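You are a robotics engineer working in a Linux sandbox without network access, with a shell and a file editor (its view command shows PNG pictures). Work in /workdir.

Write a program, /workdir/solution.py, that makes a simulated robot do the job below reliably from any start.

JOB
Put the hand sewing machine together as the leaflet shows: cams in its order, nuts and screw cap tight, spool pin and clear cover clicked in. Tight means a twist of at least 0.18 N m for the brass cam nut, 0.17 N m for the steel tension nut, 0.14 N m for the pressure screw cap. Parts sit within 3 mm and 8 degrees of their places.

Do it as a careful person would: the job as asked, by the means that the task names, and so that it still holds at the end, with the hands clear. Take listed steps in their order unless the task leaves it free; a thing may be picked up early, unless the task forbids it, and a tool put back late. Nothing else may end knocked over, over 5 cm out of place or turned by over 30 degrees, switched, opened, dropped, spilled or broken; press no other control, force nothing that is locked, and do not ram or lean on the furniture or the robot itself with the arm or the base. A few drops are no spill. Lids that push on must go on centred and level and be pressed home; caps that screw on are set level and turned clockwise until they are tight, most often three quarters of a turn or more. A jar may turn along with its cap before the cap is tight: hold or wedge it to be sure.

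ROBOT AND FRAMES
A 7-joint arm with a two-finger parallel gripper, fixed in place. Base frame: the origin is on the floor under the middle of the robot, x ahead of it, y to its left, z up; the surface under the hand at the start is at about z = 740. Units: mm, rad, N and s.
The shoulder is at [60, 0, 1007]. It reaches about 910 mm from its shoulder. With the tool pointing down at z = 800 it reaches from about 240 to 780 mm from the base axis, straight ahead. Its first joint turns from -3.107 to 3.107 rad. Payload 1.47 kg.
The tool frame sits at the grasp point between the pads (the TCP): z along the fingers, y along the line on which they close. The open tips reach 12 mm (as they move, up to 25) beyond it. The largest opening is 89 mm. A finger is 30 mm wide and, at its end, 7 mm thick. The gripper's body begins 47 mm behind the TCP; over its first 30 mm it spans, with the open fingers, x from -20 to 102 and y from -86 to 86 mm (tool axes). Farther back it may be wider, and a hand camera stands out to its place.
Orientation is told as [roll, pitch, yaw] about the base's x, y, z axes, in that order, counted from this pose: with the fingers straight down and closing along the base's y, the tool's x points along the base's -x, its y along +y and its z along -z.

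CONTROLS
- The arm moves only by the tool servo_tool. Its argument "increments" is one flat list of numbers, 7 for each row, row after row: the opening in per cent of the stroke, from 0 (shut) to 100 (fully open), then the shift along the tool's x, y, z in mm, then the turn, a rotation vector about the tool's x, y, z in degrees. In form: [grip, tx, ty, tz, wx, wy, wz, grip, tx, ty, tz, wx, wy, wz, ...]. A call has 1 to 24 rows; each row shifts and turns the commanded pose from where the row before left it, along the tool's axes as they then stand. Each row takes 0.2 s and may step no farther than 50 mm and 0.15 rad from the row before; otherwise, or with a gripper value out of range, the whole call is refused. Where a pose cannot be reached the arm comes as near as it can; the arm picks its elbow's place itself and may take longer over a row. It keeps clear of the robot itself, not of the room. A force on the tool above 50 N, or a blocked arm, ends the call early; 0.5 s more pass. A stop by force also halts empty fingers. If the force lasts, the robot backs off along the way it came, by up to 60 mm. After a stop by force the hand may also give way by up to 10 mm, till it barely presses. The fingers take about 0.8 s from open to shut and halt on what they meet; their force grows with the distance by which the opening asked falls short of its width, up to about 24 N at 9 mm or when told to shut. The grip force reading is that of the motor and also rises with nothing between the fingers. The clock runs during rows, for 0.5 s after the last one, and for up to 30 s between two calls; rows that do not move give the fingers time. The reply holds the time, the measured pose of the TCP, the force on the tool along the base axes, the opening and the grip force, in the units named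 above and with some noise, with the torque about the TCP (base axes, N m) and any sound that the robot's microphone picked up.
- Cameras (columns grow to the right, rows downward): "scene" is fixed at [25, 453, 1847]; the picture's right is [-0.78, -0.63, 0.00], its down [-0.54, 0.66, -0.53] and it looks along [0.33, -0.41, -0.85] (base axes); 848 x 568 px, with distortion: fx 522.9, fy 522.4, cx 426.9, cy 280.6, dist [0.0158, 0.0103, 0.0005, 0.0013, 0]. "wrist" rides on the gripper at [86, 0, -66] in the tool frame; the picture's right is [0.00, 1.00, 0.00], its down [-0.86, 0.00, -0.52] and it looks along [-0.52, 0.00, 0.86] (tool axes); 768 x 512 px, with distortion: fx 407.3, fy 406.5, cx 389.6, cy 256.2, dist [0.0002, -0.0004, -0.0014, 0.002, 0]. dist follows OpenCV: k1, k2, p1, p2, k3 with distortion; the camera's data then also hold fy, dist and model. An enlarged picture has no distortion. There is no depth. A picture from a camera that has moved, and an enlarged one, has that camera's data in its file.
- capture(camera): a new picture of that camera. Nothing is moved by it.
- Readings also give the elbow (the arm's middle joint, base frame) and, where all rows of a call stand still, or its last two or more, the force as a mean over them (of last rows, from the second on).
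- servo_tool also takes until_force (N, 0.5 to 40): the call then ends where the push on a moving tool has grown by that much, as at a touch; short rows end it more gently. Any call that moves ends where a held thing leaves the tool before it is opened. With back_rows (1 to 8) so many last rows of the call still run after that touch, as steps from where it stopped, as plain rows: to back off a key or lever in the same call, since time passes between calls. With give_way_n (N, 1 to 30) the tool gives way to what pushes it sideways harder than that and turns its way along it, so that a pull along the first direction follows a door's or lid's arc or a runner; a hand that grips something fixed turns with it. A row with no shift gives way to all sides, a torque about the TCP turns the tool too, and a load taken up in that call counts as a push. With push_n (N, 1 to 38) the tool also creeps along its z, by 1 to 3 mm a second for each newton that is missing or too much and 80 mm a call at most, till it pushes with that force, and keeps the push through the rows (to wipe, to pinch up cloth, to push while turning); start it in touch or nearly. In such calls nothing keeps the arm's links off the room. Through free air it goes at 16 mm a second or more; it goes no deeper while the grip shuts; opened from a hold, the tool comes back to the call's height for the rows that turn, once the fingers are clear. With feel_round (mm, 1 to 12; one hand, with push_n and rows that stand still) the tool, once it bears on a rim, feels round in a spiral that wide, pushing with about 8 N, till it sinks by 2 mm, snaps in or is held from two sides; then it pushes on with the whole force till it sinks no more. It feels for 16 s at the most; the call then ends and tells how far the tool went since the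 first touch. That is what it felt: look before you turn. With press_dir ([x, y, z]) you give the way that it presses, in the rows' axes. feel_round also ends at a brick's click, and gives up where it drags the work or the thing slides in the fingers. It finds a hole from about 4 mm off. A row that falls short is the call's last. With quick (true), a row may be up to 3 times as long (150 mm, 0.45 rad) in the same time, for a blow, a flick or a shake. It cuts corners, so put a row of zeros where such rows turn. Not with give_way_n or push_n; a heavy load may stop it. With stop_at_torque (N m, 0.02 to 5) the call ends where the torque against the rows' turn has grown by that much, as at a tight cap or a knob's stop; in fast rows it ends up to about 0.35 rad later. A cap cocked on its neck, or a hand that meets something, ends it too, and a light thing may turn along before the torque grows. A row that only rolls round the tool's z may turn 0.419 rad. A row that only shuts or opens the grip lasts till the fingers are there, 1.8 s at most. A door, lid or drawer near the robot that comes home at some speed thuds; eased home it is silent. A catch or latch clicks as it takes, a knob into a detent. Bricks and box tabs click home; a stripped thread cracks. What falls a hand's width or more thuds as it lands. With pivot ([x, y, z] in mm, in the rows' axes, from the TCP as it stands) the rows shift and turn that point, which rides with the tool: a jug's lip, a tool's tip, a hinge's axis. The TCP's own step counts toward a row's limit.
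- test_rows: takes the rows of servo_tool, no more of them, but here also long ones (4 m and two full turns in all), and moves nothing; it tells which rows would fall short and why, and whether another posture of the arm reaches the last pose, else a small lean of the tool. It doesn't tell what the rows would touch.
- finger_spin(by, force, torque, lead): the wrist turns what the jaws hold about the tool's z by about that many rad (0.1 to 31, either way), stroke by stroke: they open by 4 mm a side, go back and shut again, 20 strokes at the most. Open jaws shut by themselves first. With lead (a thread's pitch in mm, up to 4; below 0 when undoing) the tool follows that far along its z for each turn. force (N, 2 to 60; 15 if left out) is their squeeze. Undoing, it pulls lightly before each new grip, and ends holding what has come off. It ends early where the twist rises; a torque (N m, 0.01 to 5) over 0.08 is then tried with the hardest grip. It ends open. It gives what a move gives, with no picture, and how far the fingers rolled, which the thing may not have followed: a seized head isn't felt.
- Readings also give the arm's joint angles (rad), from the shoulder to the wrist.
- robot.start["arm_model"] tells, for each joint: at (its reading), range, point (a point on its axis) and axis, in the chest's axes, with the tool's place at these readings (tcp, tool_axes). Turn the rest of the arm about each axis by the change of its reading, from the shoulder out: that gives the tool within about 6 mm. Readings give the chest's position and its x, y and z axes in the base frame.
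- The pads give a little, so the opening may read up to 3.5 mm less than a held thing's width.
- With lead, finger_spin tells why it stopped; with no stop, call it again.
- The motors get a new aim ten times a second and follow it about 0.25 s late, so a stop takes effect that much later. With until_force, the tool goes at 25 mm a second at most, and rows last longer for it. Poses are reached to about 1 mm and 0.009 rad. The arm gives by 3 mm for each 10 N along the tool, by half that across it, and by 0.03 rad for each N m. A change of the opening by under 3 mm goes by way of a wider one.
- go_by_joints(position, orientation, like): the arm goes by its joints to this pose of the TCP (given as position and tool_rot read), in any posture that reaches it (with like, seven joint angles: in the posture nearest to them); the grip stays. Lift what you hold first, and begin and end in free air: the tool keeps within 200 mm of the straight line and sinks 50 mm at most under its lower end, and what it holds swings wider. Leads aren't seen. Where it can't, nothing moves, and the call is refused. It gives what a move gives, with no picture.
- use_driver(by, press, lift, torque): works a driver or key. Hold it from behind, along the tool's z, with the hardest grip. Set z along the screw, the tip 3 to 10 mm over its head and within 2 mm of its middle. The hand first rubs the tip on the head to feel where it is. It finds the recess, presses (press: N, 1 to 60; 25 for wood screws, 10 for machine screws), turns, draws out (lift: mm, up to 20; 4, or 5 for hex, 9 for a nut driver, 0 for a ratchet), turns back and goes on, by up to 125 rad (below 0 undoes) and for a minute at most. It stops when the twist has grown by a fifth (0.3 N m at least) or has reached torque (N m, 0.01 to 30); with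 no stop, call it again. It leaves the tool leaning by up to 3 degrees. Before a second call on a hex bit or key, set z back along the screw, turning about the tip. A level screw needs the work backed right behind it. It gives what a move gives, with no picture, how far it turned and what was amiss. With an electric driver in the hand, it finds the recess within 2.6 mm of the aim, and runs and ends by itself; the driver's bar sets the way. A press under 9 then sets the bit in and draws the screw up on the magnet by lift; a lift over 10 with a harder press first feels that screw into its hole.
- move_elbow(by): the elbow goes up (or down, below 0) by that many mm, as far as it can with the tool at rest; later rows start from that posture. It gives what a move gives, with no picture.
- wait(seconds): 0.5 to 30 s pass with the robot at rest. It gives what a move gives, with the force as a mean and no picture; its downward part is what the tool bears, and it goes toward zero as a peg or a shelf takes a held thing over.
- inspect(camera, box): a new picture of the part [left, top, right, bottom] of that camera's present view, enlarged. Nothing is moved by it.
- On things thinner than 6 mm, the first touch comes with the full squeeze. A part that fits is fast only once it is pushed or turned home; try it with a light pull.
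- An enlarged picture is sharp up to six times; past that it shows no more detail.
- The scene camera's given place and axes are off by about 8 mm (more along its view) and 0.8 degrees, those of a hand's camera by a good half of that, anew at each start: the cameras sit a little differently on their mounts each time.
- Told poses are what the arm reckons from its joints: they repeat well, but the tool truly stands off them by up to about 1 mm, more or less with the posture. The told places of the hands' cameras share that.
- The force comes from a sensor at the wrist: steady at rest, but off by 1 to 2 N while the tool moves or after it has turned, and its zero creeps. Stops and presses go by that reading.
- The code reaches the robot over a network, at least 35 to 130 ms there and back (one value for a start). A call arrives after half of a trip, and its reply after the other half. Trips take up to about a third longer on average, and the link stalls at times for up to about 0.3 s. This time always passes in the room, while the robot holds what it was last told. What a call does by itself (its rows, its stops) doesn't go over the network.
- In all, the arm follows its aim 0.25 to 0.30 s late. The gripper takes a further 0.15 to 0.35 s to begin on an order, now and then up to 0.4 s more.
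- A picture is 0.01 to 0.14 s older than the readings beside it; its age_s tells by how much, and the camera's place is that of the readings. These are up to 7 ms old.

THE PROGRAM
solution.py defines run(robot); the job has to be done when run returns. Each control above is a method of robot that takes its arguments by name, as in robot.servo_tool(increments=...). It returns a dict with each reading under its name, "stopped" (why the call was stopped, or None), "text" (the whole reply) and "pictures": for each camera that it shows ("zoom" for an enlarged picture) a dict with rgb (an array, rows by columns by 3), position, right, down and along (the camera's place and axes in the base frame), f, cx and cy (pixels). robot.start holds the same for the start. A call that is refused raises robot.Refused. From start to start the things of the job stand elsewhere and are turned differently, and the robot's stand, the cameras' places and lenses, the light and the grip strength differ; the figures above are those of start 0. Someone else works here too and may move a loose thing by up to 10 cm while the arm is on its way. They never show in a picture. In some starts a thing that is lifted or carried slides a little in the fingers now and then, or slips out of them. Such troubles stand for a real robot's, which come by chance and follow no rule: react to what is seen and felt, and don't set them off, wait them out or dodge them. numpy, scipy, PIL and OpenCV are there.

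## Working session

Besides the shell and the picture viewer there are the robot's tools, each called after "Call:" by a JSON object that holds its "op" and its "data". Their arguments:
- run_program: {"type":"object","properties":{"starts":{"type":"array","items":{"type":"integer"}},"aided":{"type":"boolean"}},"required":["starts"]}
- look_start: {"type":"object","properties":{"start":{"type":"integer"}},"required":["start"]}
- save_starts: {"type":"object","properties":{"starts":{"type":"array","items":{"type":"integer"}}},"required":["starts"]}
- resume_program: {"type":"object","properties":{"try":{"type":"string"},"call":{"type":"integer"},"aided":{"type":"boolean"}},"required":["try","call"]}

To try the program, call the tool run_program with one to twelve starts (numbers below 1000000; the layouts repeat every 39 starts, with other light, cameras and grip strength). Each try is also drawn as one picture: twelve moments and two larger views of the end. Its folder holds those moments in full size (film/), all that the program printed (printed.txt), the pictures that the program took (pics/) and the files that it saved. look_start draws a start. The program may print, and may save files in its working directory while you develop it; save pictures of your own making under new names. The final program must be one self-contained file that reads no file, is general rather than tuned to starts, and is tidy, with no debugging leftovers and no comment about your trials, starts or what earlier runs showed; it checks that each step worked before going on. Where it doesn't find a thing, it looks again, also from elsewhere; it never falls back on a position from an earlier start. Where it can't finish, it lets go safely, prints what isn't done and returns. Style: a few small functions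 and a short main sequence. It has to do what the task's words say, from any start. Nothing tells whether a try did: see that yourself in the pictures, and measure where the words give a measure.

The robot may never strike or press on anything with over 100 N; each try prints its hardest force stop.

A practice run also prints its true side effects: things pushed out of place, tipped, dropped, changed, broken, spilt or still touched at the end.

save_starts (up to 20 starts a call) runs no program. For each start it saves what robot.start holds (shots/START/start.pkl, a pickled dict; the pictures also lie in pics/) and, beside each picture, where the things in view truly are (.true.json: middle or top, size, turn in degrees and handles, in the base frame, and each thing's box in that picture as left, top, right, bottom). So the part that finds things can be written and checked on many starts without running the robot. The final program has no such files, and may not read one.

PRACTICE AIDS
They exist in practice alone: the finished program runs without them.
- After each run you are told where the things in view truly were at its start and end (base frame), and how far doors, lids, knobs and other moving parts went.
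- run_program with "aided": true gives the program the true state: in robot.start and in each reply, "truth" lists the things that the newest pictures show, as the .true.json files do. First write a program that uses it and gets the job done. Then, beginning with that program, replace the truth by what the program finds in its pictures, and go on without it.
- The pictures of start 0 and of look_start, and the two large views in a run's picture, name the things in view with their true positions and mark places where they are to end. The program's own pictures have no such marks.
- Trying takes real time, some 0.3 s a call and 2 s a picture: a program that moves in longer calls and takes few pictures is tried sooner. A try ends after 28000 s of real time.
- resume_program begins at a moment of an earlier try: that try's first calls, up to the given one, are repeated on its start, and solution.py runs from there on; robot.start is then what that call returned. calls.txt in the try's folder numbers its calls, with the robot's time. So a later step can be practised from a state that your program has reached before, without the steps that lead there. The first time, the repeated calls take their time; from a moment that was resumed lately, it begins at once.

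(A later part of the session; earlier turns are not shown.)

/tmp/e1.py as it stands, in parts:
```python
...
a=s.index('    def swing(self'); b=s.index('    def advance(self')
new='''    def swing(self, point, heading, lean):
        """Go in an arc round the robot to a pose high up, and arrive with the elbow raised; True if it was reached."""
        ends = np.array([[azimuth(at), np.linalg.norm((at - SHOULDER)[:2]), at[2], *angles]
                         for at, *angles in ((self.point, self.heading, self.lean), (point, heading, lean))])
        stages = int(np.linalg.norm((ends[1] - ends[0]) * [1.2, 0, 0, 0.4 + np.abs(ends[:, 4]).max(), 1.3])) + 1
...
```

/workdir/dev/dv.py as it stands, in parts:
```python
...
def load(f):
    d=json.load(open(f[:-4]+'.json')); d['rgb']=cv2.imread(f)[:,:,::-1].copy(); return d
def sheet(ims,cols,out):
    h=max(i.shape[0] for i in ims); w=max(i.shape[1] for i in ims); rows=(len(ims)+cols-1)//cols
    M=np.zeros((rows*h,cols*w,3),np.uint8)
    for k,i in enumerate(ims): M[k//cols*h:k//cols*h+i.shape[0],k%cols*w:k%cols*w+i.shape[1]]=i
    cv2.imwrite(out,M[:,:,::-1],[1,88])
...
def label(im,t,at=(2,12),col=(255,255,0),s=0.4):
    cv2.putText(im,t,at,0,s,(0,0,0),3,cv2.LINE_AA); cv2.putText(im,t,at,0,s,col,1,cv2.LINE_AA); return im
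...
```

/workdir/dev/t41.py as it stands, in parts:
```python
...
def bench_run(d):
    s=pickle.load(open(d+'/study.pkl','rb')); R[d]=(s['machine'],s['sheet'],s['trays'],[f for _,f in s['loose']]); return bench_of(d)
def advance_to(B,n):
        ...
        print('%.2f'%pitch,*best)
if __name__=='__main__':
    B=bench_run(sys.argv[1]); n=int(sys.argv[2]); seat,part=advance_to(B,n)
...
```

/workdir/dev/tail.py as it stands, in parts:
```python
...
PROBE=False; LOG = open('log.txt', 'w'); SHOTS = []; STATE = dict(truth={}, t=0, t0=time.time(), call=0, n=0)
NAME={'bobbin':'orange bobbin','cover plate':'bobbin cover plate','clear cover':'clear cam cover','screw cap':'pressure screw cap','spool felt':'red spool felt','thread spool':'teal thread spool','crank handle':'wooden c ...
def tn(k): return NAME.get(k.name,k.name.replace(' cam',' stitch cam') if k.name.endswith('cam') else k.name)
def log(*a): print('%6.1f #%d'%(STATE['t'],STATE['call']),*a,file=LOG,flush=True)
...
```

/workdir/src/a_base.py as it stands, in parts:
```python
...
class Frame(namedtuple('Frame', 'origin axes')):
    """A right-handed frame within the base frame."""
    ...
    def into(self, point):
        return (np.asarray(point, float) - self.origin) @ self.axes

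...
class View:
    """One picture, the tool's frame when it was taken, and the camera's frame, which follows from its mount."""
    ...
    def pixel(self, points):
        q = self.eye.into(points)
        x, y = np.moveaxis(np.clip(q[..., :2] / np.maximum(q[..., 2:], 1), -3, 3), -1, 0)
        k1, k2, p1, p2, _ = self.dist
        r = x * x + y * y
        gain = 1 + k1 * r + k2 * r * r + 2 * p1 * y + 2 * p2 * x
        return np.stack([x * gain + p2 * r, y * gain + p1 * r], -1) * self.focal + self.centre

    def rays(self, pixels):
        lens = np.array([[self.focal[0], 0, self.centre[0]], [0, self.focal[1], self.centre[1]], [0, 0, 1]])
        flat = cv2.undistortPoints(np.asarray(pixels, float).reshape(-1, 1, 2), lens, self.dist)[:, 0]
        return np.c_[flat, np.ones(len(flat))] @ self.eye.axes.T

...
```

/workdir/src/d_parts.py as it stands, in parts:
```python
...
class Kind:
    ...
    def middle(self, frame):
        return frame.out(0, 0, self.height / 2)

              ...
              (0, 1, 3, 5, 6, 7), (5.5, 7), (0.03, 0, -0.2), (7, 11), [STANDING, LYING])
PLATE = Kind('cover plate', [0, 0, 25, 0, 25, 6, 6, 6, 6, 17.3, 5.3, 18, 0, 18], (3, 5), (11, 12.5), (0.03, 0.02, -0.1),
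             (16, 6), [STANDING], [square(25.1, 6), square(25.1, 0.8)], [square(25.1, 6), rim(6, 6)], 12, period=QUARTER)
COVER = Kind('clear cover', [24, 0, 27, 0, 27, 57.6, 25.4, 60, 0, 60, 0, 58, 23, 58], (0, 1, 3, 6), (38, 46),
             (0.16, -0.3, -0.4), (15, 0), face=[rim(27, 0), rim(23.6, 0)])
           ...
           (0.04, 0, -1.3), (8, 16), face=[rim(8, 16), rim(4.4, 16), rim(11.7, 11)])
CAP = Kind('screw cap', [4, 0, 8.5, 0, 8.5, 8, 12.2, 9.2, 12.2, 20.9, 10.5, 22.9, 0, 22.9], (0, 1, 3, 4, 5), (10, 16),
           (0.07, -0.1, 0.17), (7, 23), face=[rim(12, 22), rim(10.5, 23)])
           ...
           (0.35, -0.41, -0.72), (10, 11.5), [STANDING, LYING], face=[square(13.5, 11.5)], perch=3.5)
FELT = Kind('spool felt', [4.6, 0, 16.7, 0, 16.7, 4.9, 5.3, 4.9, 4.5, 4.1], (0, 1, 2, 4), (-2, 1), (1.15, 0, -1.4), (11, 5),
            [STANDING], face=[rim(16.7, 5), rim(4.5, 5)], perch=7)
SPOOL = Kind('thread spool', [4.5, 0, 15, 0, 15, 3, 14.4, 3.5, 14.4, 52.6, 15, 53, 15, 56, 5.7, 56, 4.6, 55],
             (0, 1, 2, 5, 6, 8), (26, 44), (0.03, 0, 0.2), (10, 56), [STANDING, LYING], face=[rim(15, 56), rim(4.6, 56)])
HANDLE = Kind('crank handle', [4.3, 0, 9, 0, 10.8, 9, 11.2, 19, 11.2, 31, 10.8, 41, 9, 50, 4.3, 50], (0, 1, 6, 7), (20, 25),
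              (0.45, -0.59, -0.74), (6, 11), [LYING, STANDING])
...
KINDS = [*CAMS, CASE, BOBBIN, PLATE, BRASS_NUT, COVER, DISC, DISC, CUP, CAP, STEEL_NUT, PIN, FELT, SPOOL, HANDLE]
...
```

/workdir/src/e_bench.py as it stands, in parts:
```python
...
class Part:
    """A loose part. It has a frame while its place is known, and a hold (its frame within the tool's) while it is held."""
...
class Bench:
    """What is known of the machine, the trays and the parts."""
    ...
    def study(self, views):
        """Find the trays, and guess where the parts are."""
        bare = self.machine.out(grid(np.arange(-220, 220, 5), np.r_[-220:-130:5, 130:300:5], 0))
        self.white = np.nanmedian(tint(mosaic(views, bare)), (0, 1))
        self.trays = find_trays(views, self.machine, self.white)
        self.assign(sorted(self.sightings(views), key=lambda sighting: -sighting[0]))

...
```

```bash
cd /workdir && cat > dev/sc.py <<'E'
from t41 import *
NAME={'bobbin':'orange bobbin','cover plate':'bobbin cover plate','clear cover':'clear cam cover','screw cap':'pressure screw cap','spool felt':'red spool felt','thread spool':'teal thread spool','crank handle':'wooden crank handle'}
def tn(k): return NAME.get(k.name,k.name.replace(' cam',' stitch cam') if k.name.endswith('cam') else k.name)
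KN={k.name:k for k in KINDS}
def unpack(p,mount): return View(dict(p,rgb=cv2.imdecode(p['png'],1)),Frame(*p['tool']),Frame(*mount))
def sets():
    for f in sorted(glob.glob('runs/027_*/scatter*.pkl')):
        s=pickle.load(open(f,'rb')); d=os.path.dirname(f); st=pickle.load(open(d+'/study.pkl','rb'))
        B=Bench.__new__(Bench); B.machine=Frame(*st['machine']); B.sheet=Frame(*st['sheet']); B.trays=[Frame(*t) for t in st['trays']]; B.white=st['white']; B.fixed=[]; B.loose=[Part(k) for k in KINDS]
        first={}
        for n,fr in st['loose']: first.setdefault(n,[]).append(fr and Frame(*fr))
        s['items']=[]
        for n in dict.fromkeys(s['dropped']):
            k=KN[n]
            for t in s['truth'].values():
                if t['name']==tn(k) and t['centre'][2]>700 and not any(fr and np.linalg.norm(k.middle(fr)-t['centre'])<5 for fr in first[n]): s['items'].append((k,t))
        s['first']=first
        yield f[9:-4].replace('/scatter','_'),B,s
if __name__=='__main__':
    ims=[]
    for name,B,s in sets():
        print(name,s['dropped'],[len(l['zooms']) for l in s['looks']])
        for k,t in s['items']:
            hits=[]
            for i,l in enumerate(s['looks']):
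                for j,z in enumerate(l['zooms']):
                    v=View(dict(z,rgb=np.zeros((1,1,3),np.uint8)),Frame(*z['tool']),Frame(*s['mount'])); q=v.pixel(np.array(t['centre']))
                    if np.abs(q-[384,256]).max()<150: hits.append((np.abs(q-[384,256]).max().round(),i,j,round(float(z['score']),3)))
            print('   ',k.name,B.machine.into(t['centre']).round(),t.get('tilt'),[h[1:] for h in sorted(hits,key=lambda h:h[1])])
            if hits:
                _,i,j,_=min(hits); im=unpack(s['looks'][i]['zooms'][j],s['mount']).rgb[56:456,184:584]; ims.append(label(cv2.resize(im,(160,160),interpolation=cv2.INTER_AREA),'%s %s %s'%(name[5:],k.name[:9],t.get('tilt'))))
    sheet(ims,10,'v/a.jpg'); print(t)
E
OMP_NUM_THREADS=1 python3 dev/sc.py
```

```text
start4_15 ['green cam', 'thread spool', 'yellow cam', 'tension disc', 'steel tension nut', 'cover plate', 'blue cam'] [8, 8, 8, 8, 8, 6, 8, 8, 8, 8]
    green cam [-168. -122.    4.] 180 [(0, 1, 0.257), (1, 1, 0.289), (2, 3, 0.248), (3, 1, 0.232), (4, 0, 0.269), (7, 0, 0.35)]
    thread spool [-218.  -45.   27.] 97 [(2, 1, 0.28), (3, 0, 0.334), (5, 1, 0.304)]
    yellow cam [459. -14.  17.] 0 [(8, 1, 0.291), (9, 1, 0.268)]
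    tension disc [458. -89.  16.] 23 [(4, 1, 0.167), (7, 2, 0.202), (7, 3, 0.157), (8, 3, 0.119), (8, 5, 0.091), (9, 3, 0.112), (9, 4, 0.087)]
    tension disc [ 274. -163.    9.] 37 []
    steel tension nut [443. -84.  19.] 33 [(4, 1, 0.167), (7, 2, 0.202), (7, 3, 0.157), (8, 3, 0.119), (8, 5, 0.091), (9, 4, 0.087)]
    cover plate [300.  -0.  25.] 13 [(1, 2, 0.117), (8, 2, 0.225), (8, 7, 0.083), (9, 2, 0.189)]
    blue cam [ 87. 288.   4.] 180 [(0, 0, 0.483), (1, 0, 0.475), (2, 0, 0.484), (5, 0, 0.453), (6, 0, 0.419), (9, 0, 0.457)]
start4_7 ['bobbin case', 'spool pin', 'crank handle', 'tension disc', 'brass cam nut', 'bobbin', 'clear cover', 'spring cup'] [8, 8, 8, 8, 8, 8, 8, 8, 8, 8]
    bobbin case [-189. -161.    7.] 180 [(0, 4, 0.137), (2, 2, 0.386), (3, 2, 0.28), (4, 1, 0.354), (7, 1, 0.439)]
    crank handle [-219.  -16.   23.] 101 [(0, 3, 0.151), (2, 3, 0.272), (3, 1, 0.284), (5, 1, 0.304)]
    tension disc [ 274. -163.    9.] 37 [(1, 3, 0.192), (4, 3, 0.132), (7, 3, 0.186), (8, 5, 0.12)]
    brass cam nut [ 186. -220.    7.] 0 [(1, 1, 0.468), (4, 0, 0.422), (7, 0, 0.467), (8, 0, 0.478)]
    bobbin [-188.  -79.   10.] 90 [(2, 5, 0.06), (3, 4, 0.056), (5, 3, 0.121), (5, 4, 0.1), (7, 2, 0.256)]
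    clear cover [260.  49.  27.] 90 [(1, 7, 0.054), (6, 1, 0.433), (8, 1, 0.283), (8, 2, 0.274), (8, 3, 0.262), (9, 1, 0.388)]
start6_15 ['white cam', 'tension disc', 'bobbin', 'steel tension nut', 'tension disc', 'green cam', 'thread spool', 'brass cam nut'] [8, 8, 8, 8, 8, 8, 8, 8, 8, 6]
    white cam [-26.  68.  78.] 0 [(0, 4, 0.022), (0, 5, 0.021), (1, 2, 0.052), (2, 4, 0.033), (5, 3, 0.039), (5, 4, 0.022), (6, 2, 0.034), (6, 3, 0.021)]
    tension disc [-123. -110.   12.] 66 [(1, 3, 0.025), (2, 5, 0.028), (3, 4, 0.027), (4, 4, 0.067), (7, 4, 0.047)]
    tension disc [-110. -190.    1.] 0 [(0, 0, 0.494), (1, 0, 0.508), (2, 0, 0.474), (3, 0, 0.51), (4, 0, 0.536), (7, 0, 0.525)]
    bobbin [-241. -153.   14.] 0 [(2, 1, 0.315), (3, 2, 0.338), (4, 2, 0.309), (7, 1, 0.331), (7, 2, 0.331)]
    steel tension nut [-245. -178.   14.] 0 [(2, 1, 0.315), (3, 2, 0.338), (4, 1, 0.331), (4, 2, 0.309), (7, 1, 0.331), (7, 2, 0.331)]
    green cam [283.  41.  16.] 10 [(1, 1, 0.209), (6, 0, 0.178), (6, 1, 0.067), (8, 0, 0.247), (8, 1, 0.121), (9, 0, 0.222), (9, 1, 0.108)]
    thread spool [-201.  -76.   37.] 17 [(2, 3, 0.087), (3, 3, 0.062), (5, 1, 0.134), (5, 2, 0.11)]
    brass cam nut [-283. -149.   14.] 0 [(2, 2, 0.304), (3, 1, 0.342), (3, 2, 0.338)]
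start6_7 ['crank handle', 'bobbin case', 'spool pin', 'spool felt', 'red cam', 'screw cap', 'yellow cam', 'clear cover'] [8, 8, 8, 8, 8, 8, 8, 8, 8, 8]
    bobbin case [-36.  66.  66.] 0 [(0, 1, 0.143), (1, 1, 0.231), (2, 1, 0.197), (6, 0, 0.077)]
    spool felt [-189. -199.    1.] 180 [(0, 0, 0.268), (2, 0, 0.498), (3, 0, 0.473), (4, 0, 0.499), (7, 0, 0.513)]
    red cam [ 257. -170.   11.] 24 [(1, 0, 0.348), (4, 1, 0.326), (7, 1, 0.371), (8, 0, 0.327)]
start7_15 ['spool felt', 'brass cam nut', 'green cam', 'steel tension nut', 'clear cover', 'tension disc', 'bobbin'] [8, 8, 8, 8, 8, 8, 8, 8, 8, 8]
    spool felt [-375.  -41.   11.] 0 [(0, 3, 0.154), (2, 3, 0.14), (3, 1, 0.162), (7, 2, 0.06)]
    brass cam nut [-149.   68.   67.] 0 [(1, 2, 0.071), (2, 4, 0.106), (3, 3, 0.1), (5, 1, 0.073)]
    green cam [-15. 167.   4.] 180 [(0, 0, 0.456), (1, 0, 0.44), (2, 0, 0.419), (3, 0, 0.486), (5, 0, 0.387), (6, 0, 0.379), (8, 0, 0.452)]
    clear cover [-374. -109.   42.] 5 [(2, 2, 0.165), (3, 2, 0.135)]
    tension disc [  1. 131.   2.] 0 [(0, 0, 0.456), (1, 0, 0.44), (2, 0, 0.419), (6, 0, 0.379)]
    bobbin [ 118. -142.    6.] 180 [(0, 1, 0.332), (1, 1, 0.332), (2, 1, 0.341), (4, 0, 0.381), (7, 0, 0.346), (8, 1, 0.32)]
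start7_7 ['bobbin case', 'crank handle', 'spool pin', 'cover plate', 'red cam', 'spring cup', 'blue cam', 'white cam'] [8, 8, 8, 8, 8, 8, 8, 8, 6, 8]
    bobbin case [  60. -116.   16.] 43 [(0, 3, 0.334), (1, 0, 0.352), (2, 3, 0.347), (4, 0, 0.361), (7, 3, 0.331), (8, 1, 0.276)]
    crank handle [-443.  -71.   11.] 88 [(3, 0, 0.594), (7, 0, 0.566)]
    cover plate [-112.  151.    9.] 0 [(0, 2, 0.406), (1, 2, 0.118), (2, 2, 0.371), (3, 3, 0.321), (7, 1, 0.383), (7, 2, 0.362), (7, 4, 0.33)]
    red cam [-203.  -56.   11.] 22 [(2, 5, 0.128), (3, 5, 0.084), (5, 2, 0.166)]
    blue cam [62. 60. 64.] 0 [(0, 4, 0.093), (1, 1, 0.149), (2, 4, 0.229), (6, 2, 0.017)]
    white cam [-136.  194.    4.] 180 [(0, 2, 0.406), (1, 4, 0.023), (2, 2, 0.371), (3, 2, 0.385), (5, 1, 0.313), (6, 1, 0.401)]
start9_15 ['clear cover', 'bobbin', 'steel tension nut', 'red cam', 'tension disc', 'thread spool', 'white cam', 'spool felt'] [7, 8, 8, 8, 8, 8, 8, 8, 6, 7]
    clear cover [-210.   23.   43.] 12 [(0, 2, 0.11), (1, 3, 0.042), (2, 3, 0.122), (2, 4, 0.12), (2, 5, 0.102), (3, 3, 0.09), (3, 4, 0.072), (5, 1, 0.091), (5, 2, 0.083), (7, 2, 0.115)]
    bobbin [291. -94.  27.] 9 [(1, 2, 0.05), (8, 1, 0.071), (9, 0, 0.091)]
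    tension disc [-27. 164.   2.] 180 [(0, 1, 0.413), (1, 0, 0.471), (2, 2, 0.373), (3, 1, 0.431), (5, 0, 0.378), (6, 0, 0.436), (8, 0, 0.56)]
    thread spool [-449. -171.   14.] 90 [(2, 0, 0.597), (3, 0, 0.523), (4, 0, 0.604), (7, 0, 0.511), (7, 4, 0.021)]
    white cam [-40. 153.   8.] 169 [(0, 1, 0.413), (1, 0, 0.471), (2, 2, 0.373), (3, 1, 0.431), (5, 0, 0.378), (6, 0, 0.436), (8, 0, 0.56)]
    spool felt [-123. -136.    2.] 0 [(0, 0, 0.431), (1, 1, 0.359), (2, 1, 0.387), (3, 2, 0.386), (4, 1, 0.455), (7, 1, 0.405)]
start9_7 ['crank handle', 'spool pin', 'bobbin case', 'brass cam nut', 'spring cup', 'cover plate', 'green cam', 'screw cap'] [8, 8, 8, 8, 8, 8, 8, 8, 8, 8]
    bobbin case [276.  -8.  16.] 44 [(1, 6, 0.05), (8, 0, 0.316), (9, 1, 0.365)]
    brass cam nut [-250.   47.   15.] 180 [(0, 2, 0.351), (2, 2, 0.355), (3, 1, 0.377), (5, 2, 0.323)]
    spring cup [ 37. 304.   8.] 180 [(0, 0, 0.49), (1, 0, 0.524), (2, 0, 0.493), (5, 0, 0.503), (6, 0, 0.467), (9, 0, 0.524)]
    cover plate [-203.  -58.   17.] 22 [(0, 7, 0.024), (2, 3, 0.135), (3, 3, 0.075), (3, 4, 0.056), (5, 3, 0.162), (7, 4, 0.022)]
    green cam [ 294. -101.   16.] 9 [(1, 3, 0.146), (8, 1, 0.188), (9, 2, 0.179)]
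{'name': 'green stitch cam', 'centre': [386.0, -360.0, 756.0], 'size': [41.0, 41.0, 8.0], 'yaw': 173.0, 'tilt': 9, 'foot_top_z': [749.0, 764.0]}
```

View /workdir/v/a.jpg

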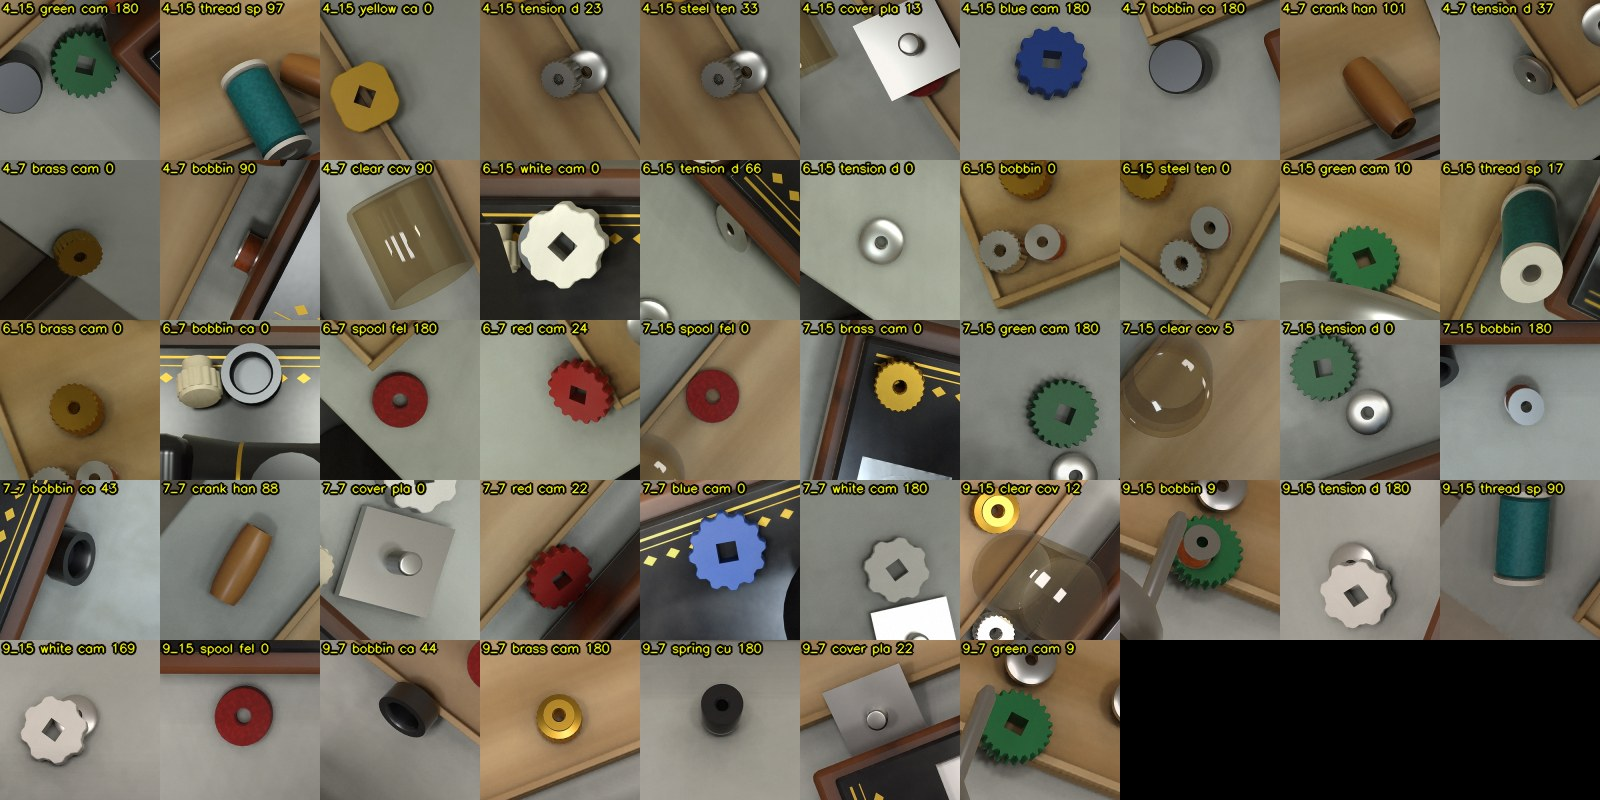

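```bash
cd /workdir && cat > dev/t49.py <<'E'
from sc import *
ims=[]
for name,B,s in sets():
    if not name.endswith('_7'): continue
    print(name,sorted({t['name'] for t in s['truth'].values()}))
    seen=[]
    for i,l in enumerate(s['looks']):
        for j,z in enumerate(l['zooms']):
            v=View(dict(z,rgb=np.zeros((1,1,3),np.uint8)),Frame(*z['tool']),Frame(*s['mount']))
            if z['score']<0.05 or any(np.abs(v.pixel(np.array(t['centre']))-[384,256]).max()<90 for k,t in s['items']): continue
            r=v.rays([384,256])[0]; p=v.eye.origin+r*(750-v.eye.origin[2])/r[2]
            if any(np.linalg.norm(p-q)<35 for q in seen): continue
            seen.append(p); im=unpack(z,s['mount']).rgb[:,128:640]; ims.append(label(label(cv2.resize(im,(160,160),interpolation=cv2.INTER_AREA),'%s %d %d %.2f'%(name[5:],i,j,z['score'])),str(B.machine.into(p)[:2].round()),(2,155)))
sheet(ims,10,'v/a.jpg')
E
OMP_NUM_THREADS=1 python3 dev/t49.py
```

```text
start4_7 ['blue stitch cam', 'bobbin case', 'bobbin cover plate', 'brass cam nut', 'clear cam cover', 'green stitch cam', 'orange bobbin', 'pressure screw cap', 'red spool felt', 'red stitch cam', 'spring cup', 'steel tension nut', 'teal thread spool', 'tension disc', 'white stitch cam', 'wooden crank handle', 'yellow stitch cam']
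start6_7 ['blue stitch cam', 'bobbin case', 'bobbin cover plate', 'brass cam nut', 'clear cam cover', 'green stitch cam', 'orange bobbin', 'red spool felt', 'red stitch cam', 'spring cup', 'steel tension nut', 'teal thread spool', 'tension disc', 'white stitch cam', 'wooden crank handle', 'yellow stitch cam']
start7_7 ['blue stitch cam', 'bobbin case', 'bobbin cover plate', 'brass cam nut', 'clear cam cover', 'green stitch cam', 'orange bobbin', 'red spool felt', 'red stitch cam', 'spring cup', 'teal thread spool', 'tension disc', 'white stitch cam', 'wooden crank handle', 'yellow stitch cam']
start9_7 ['blue stitch cam', 'bobbin case', 'bobbin cover plate', 'brass cam nut', 'clear cam cover', 'green stitch cam', 'orange bobbin', 'red spool felt', 'red stitch cam', 'spring cup', 'teal thread spool', 'tension disc', 'white stitch cam', 'wooden crank handle', 'yellow stitch cam']
```

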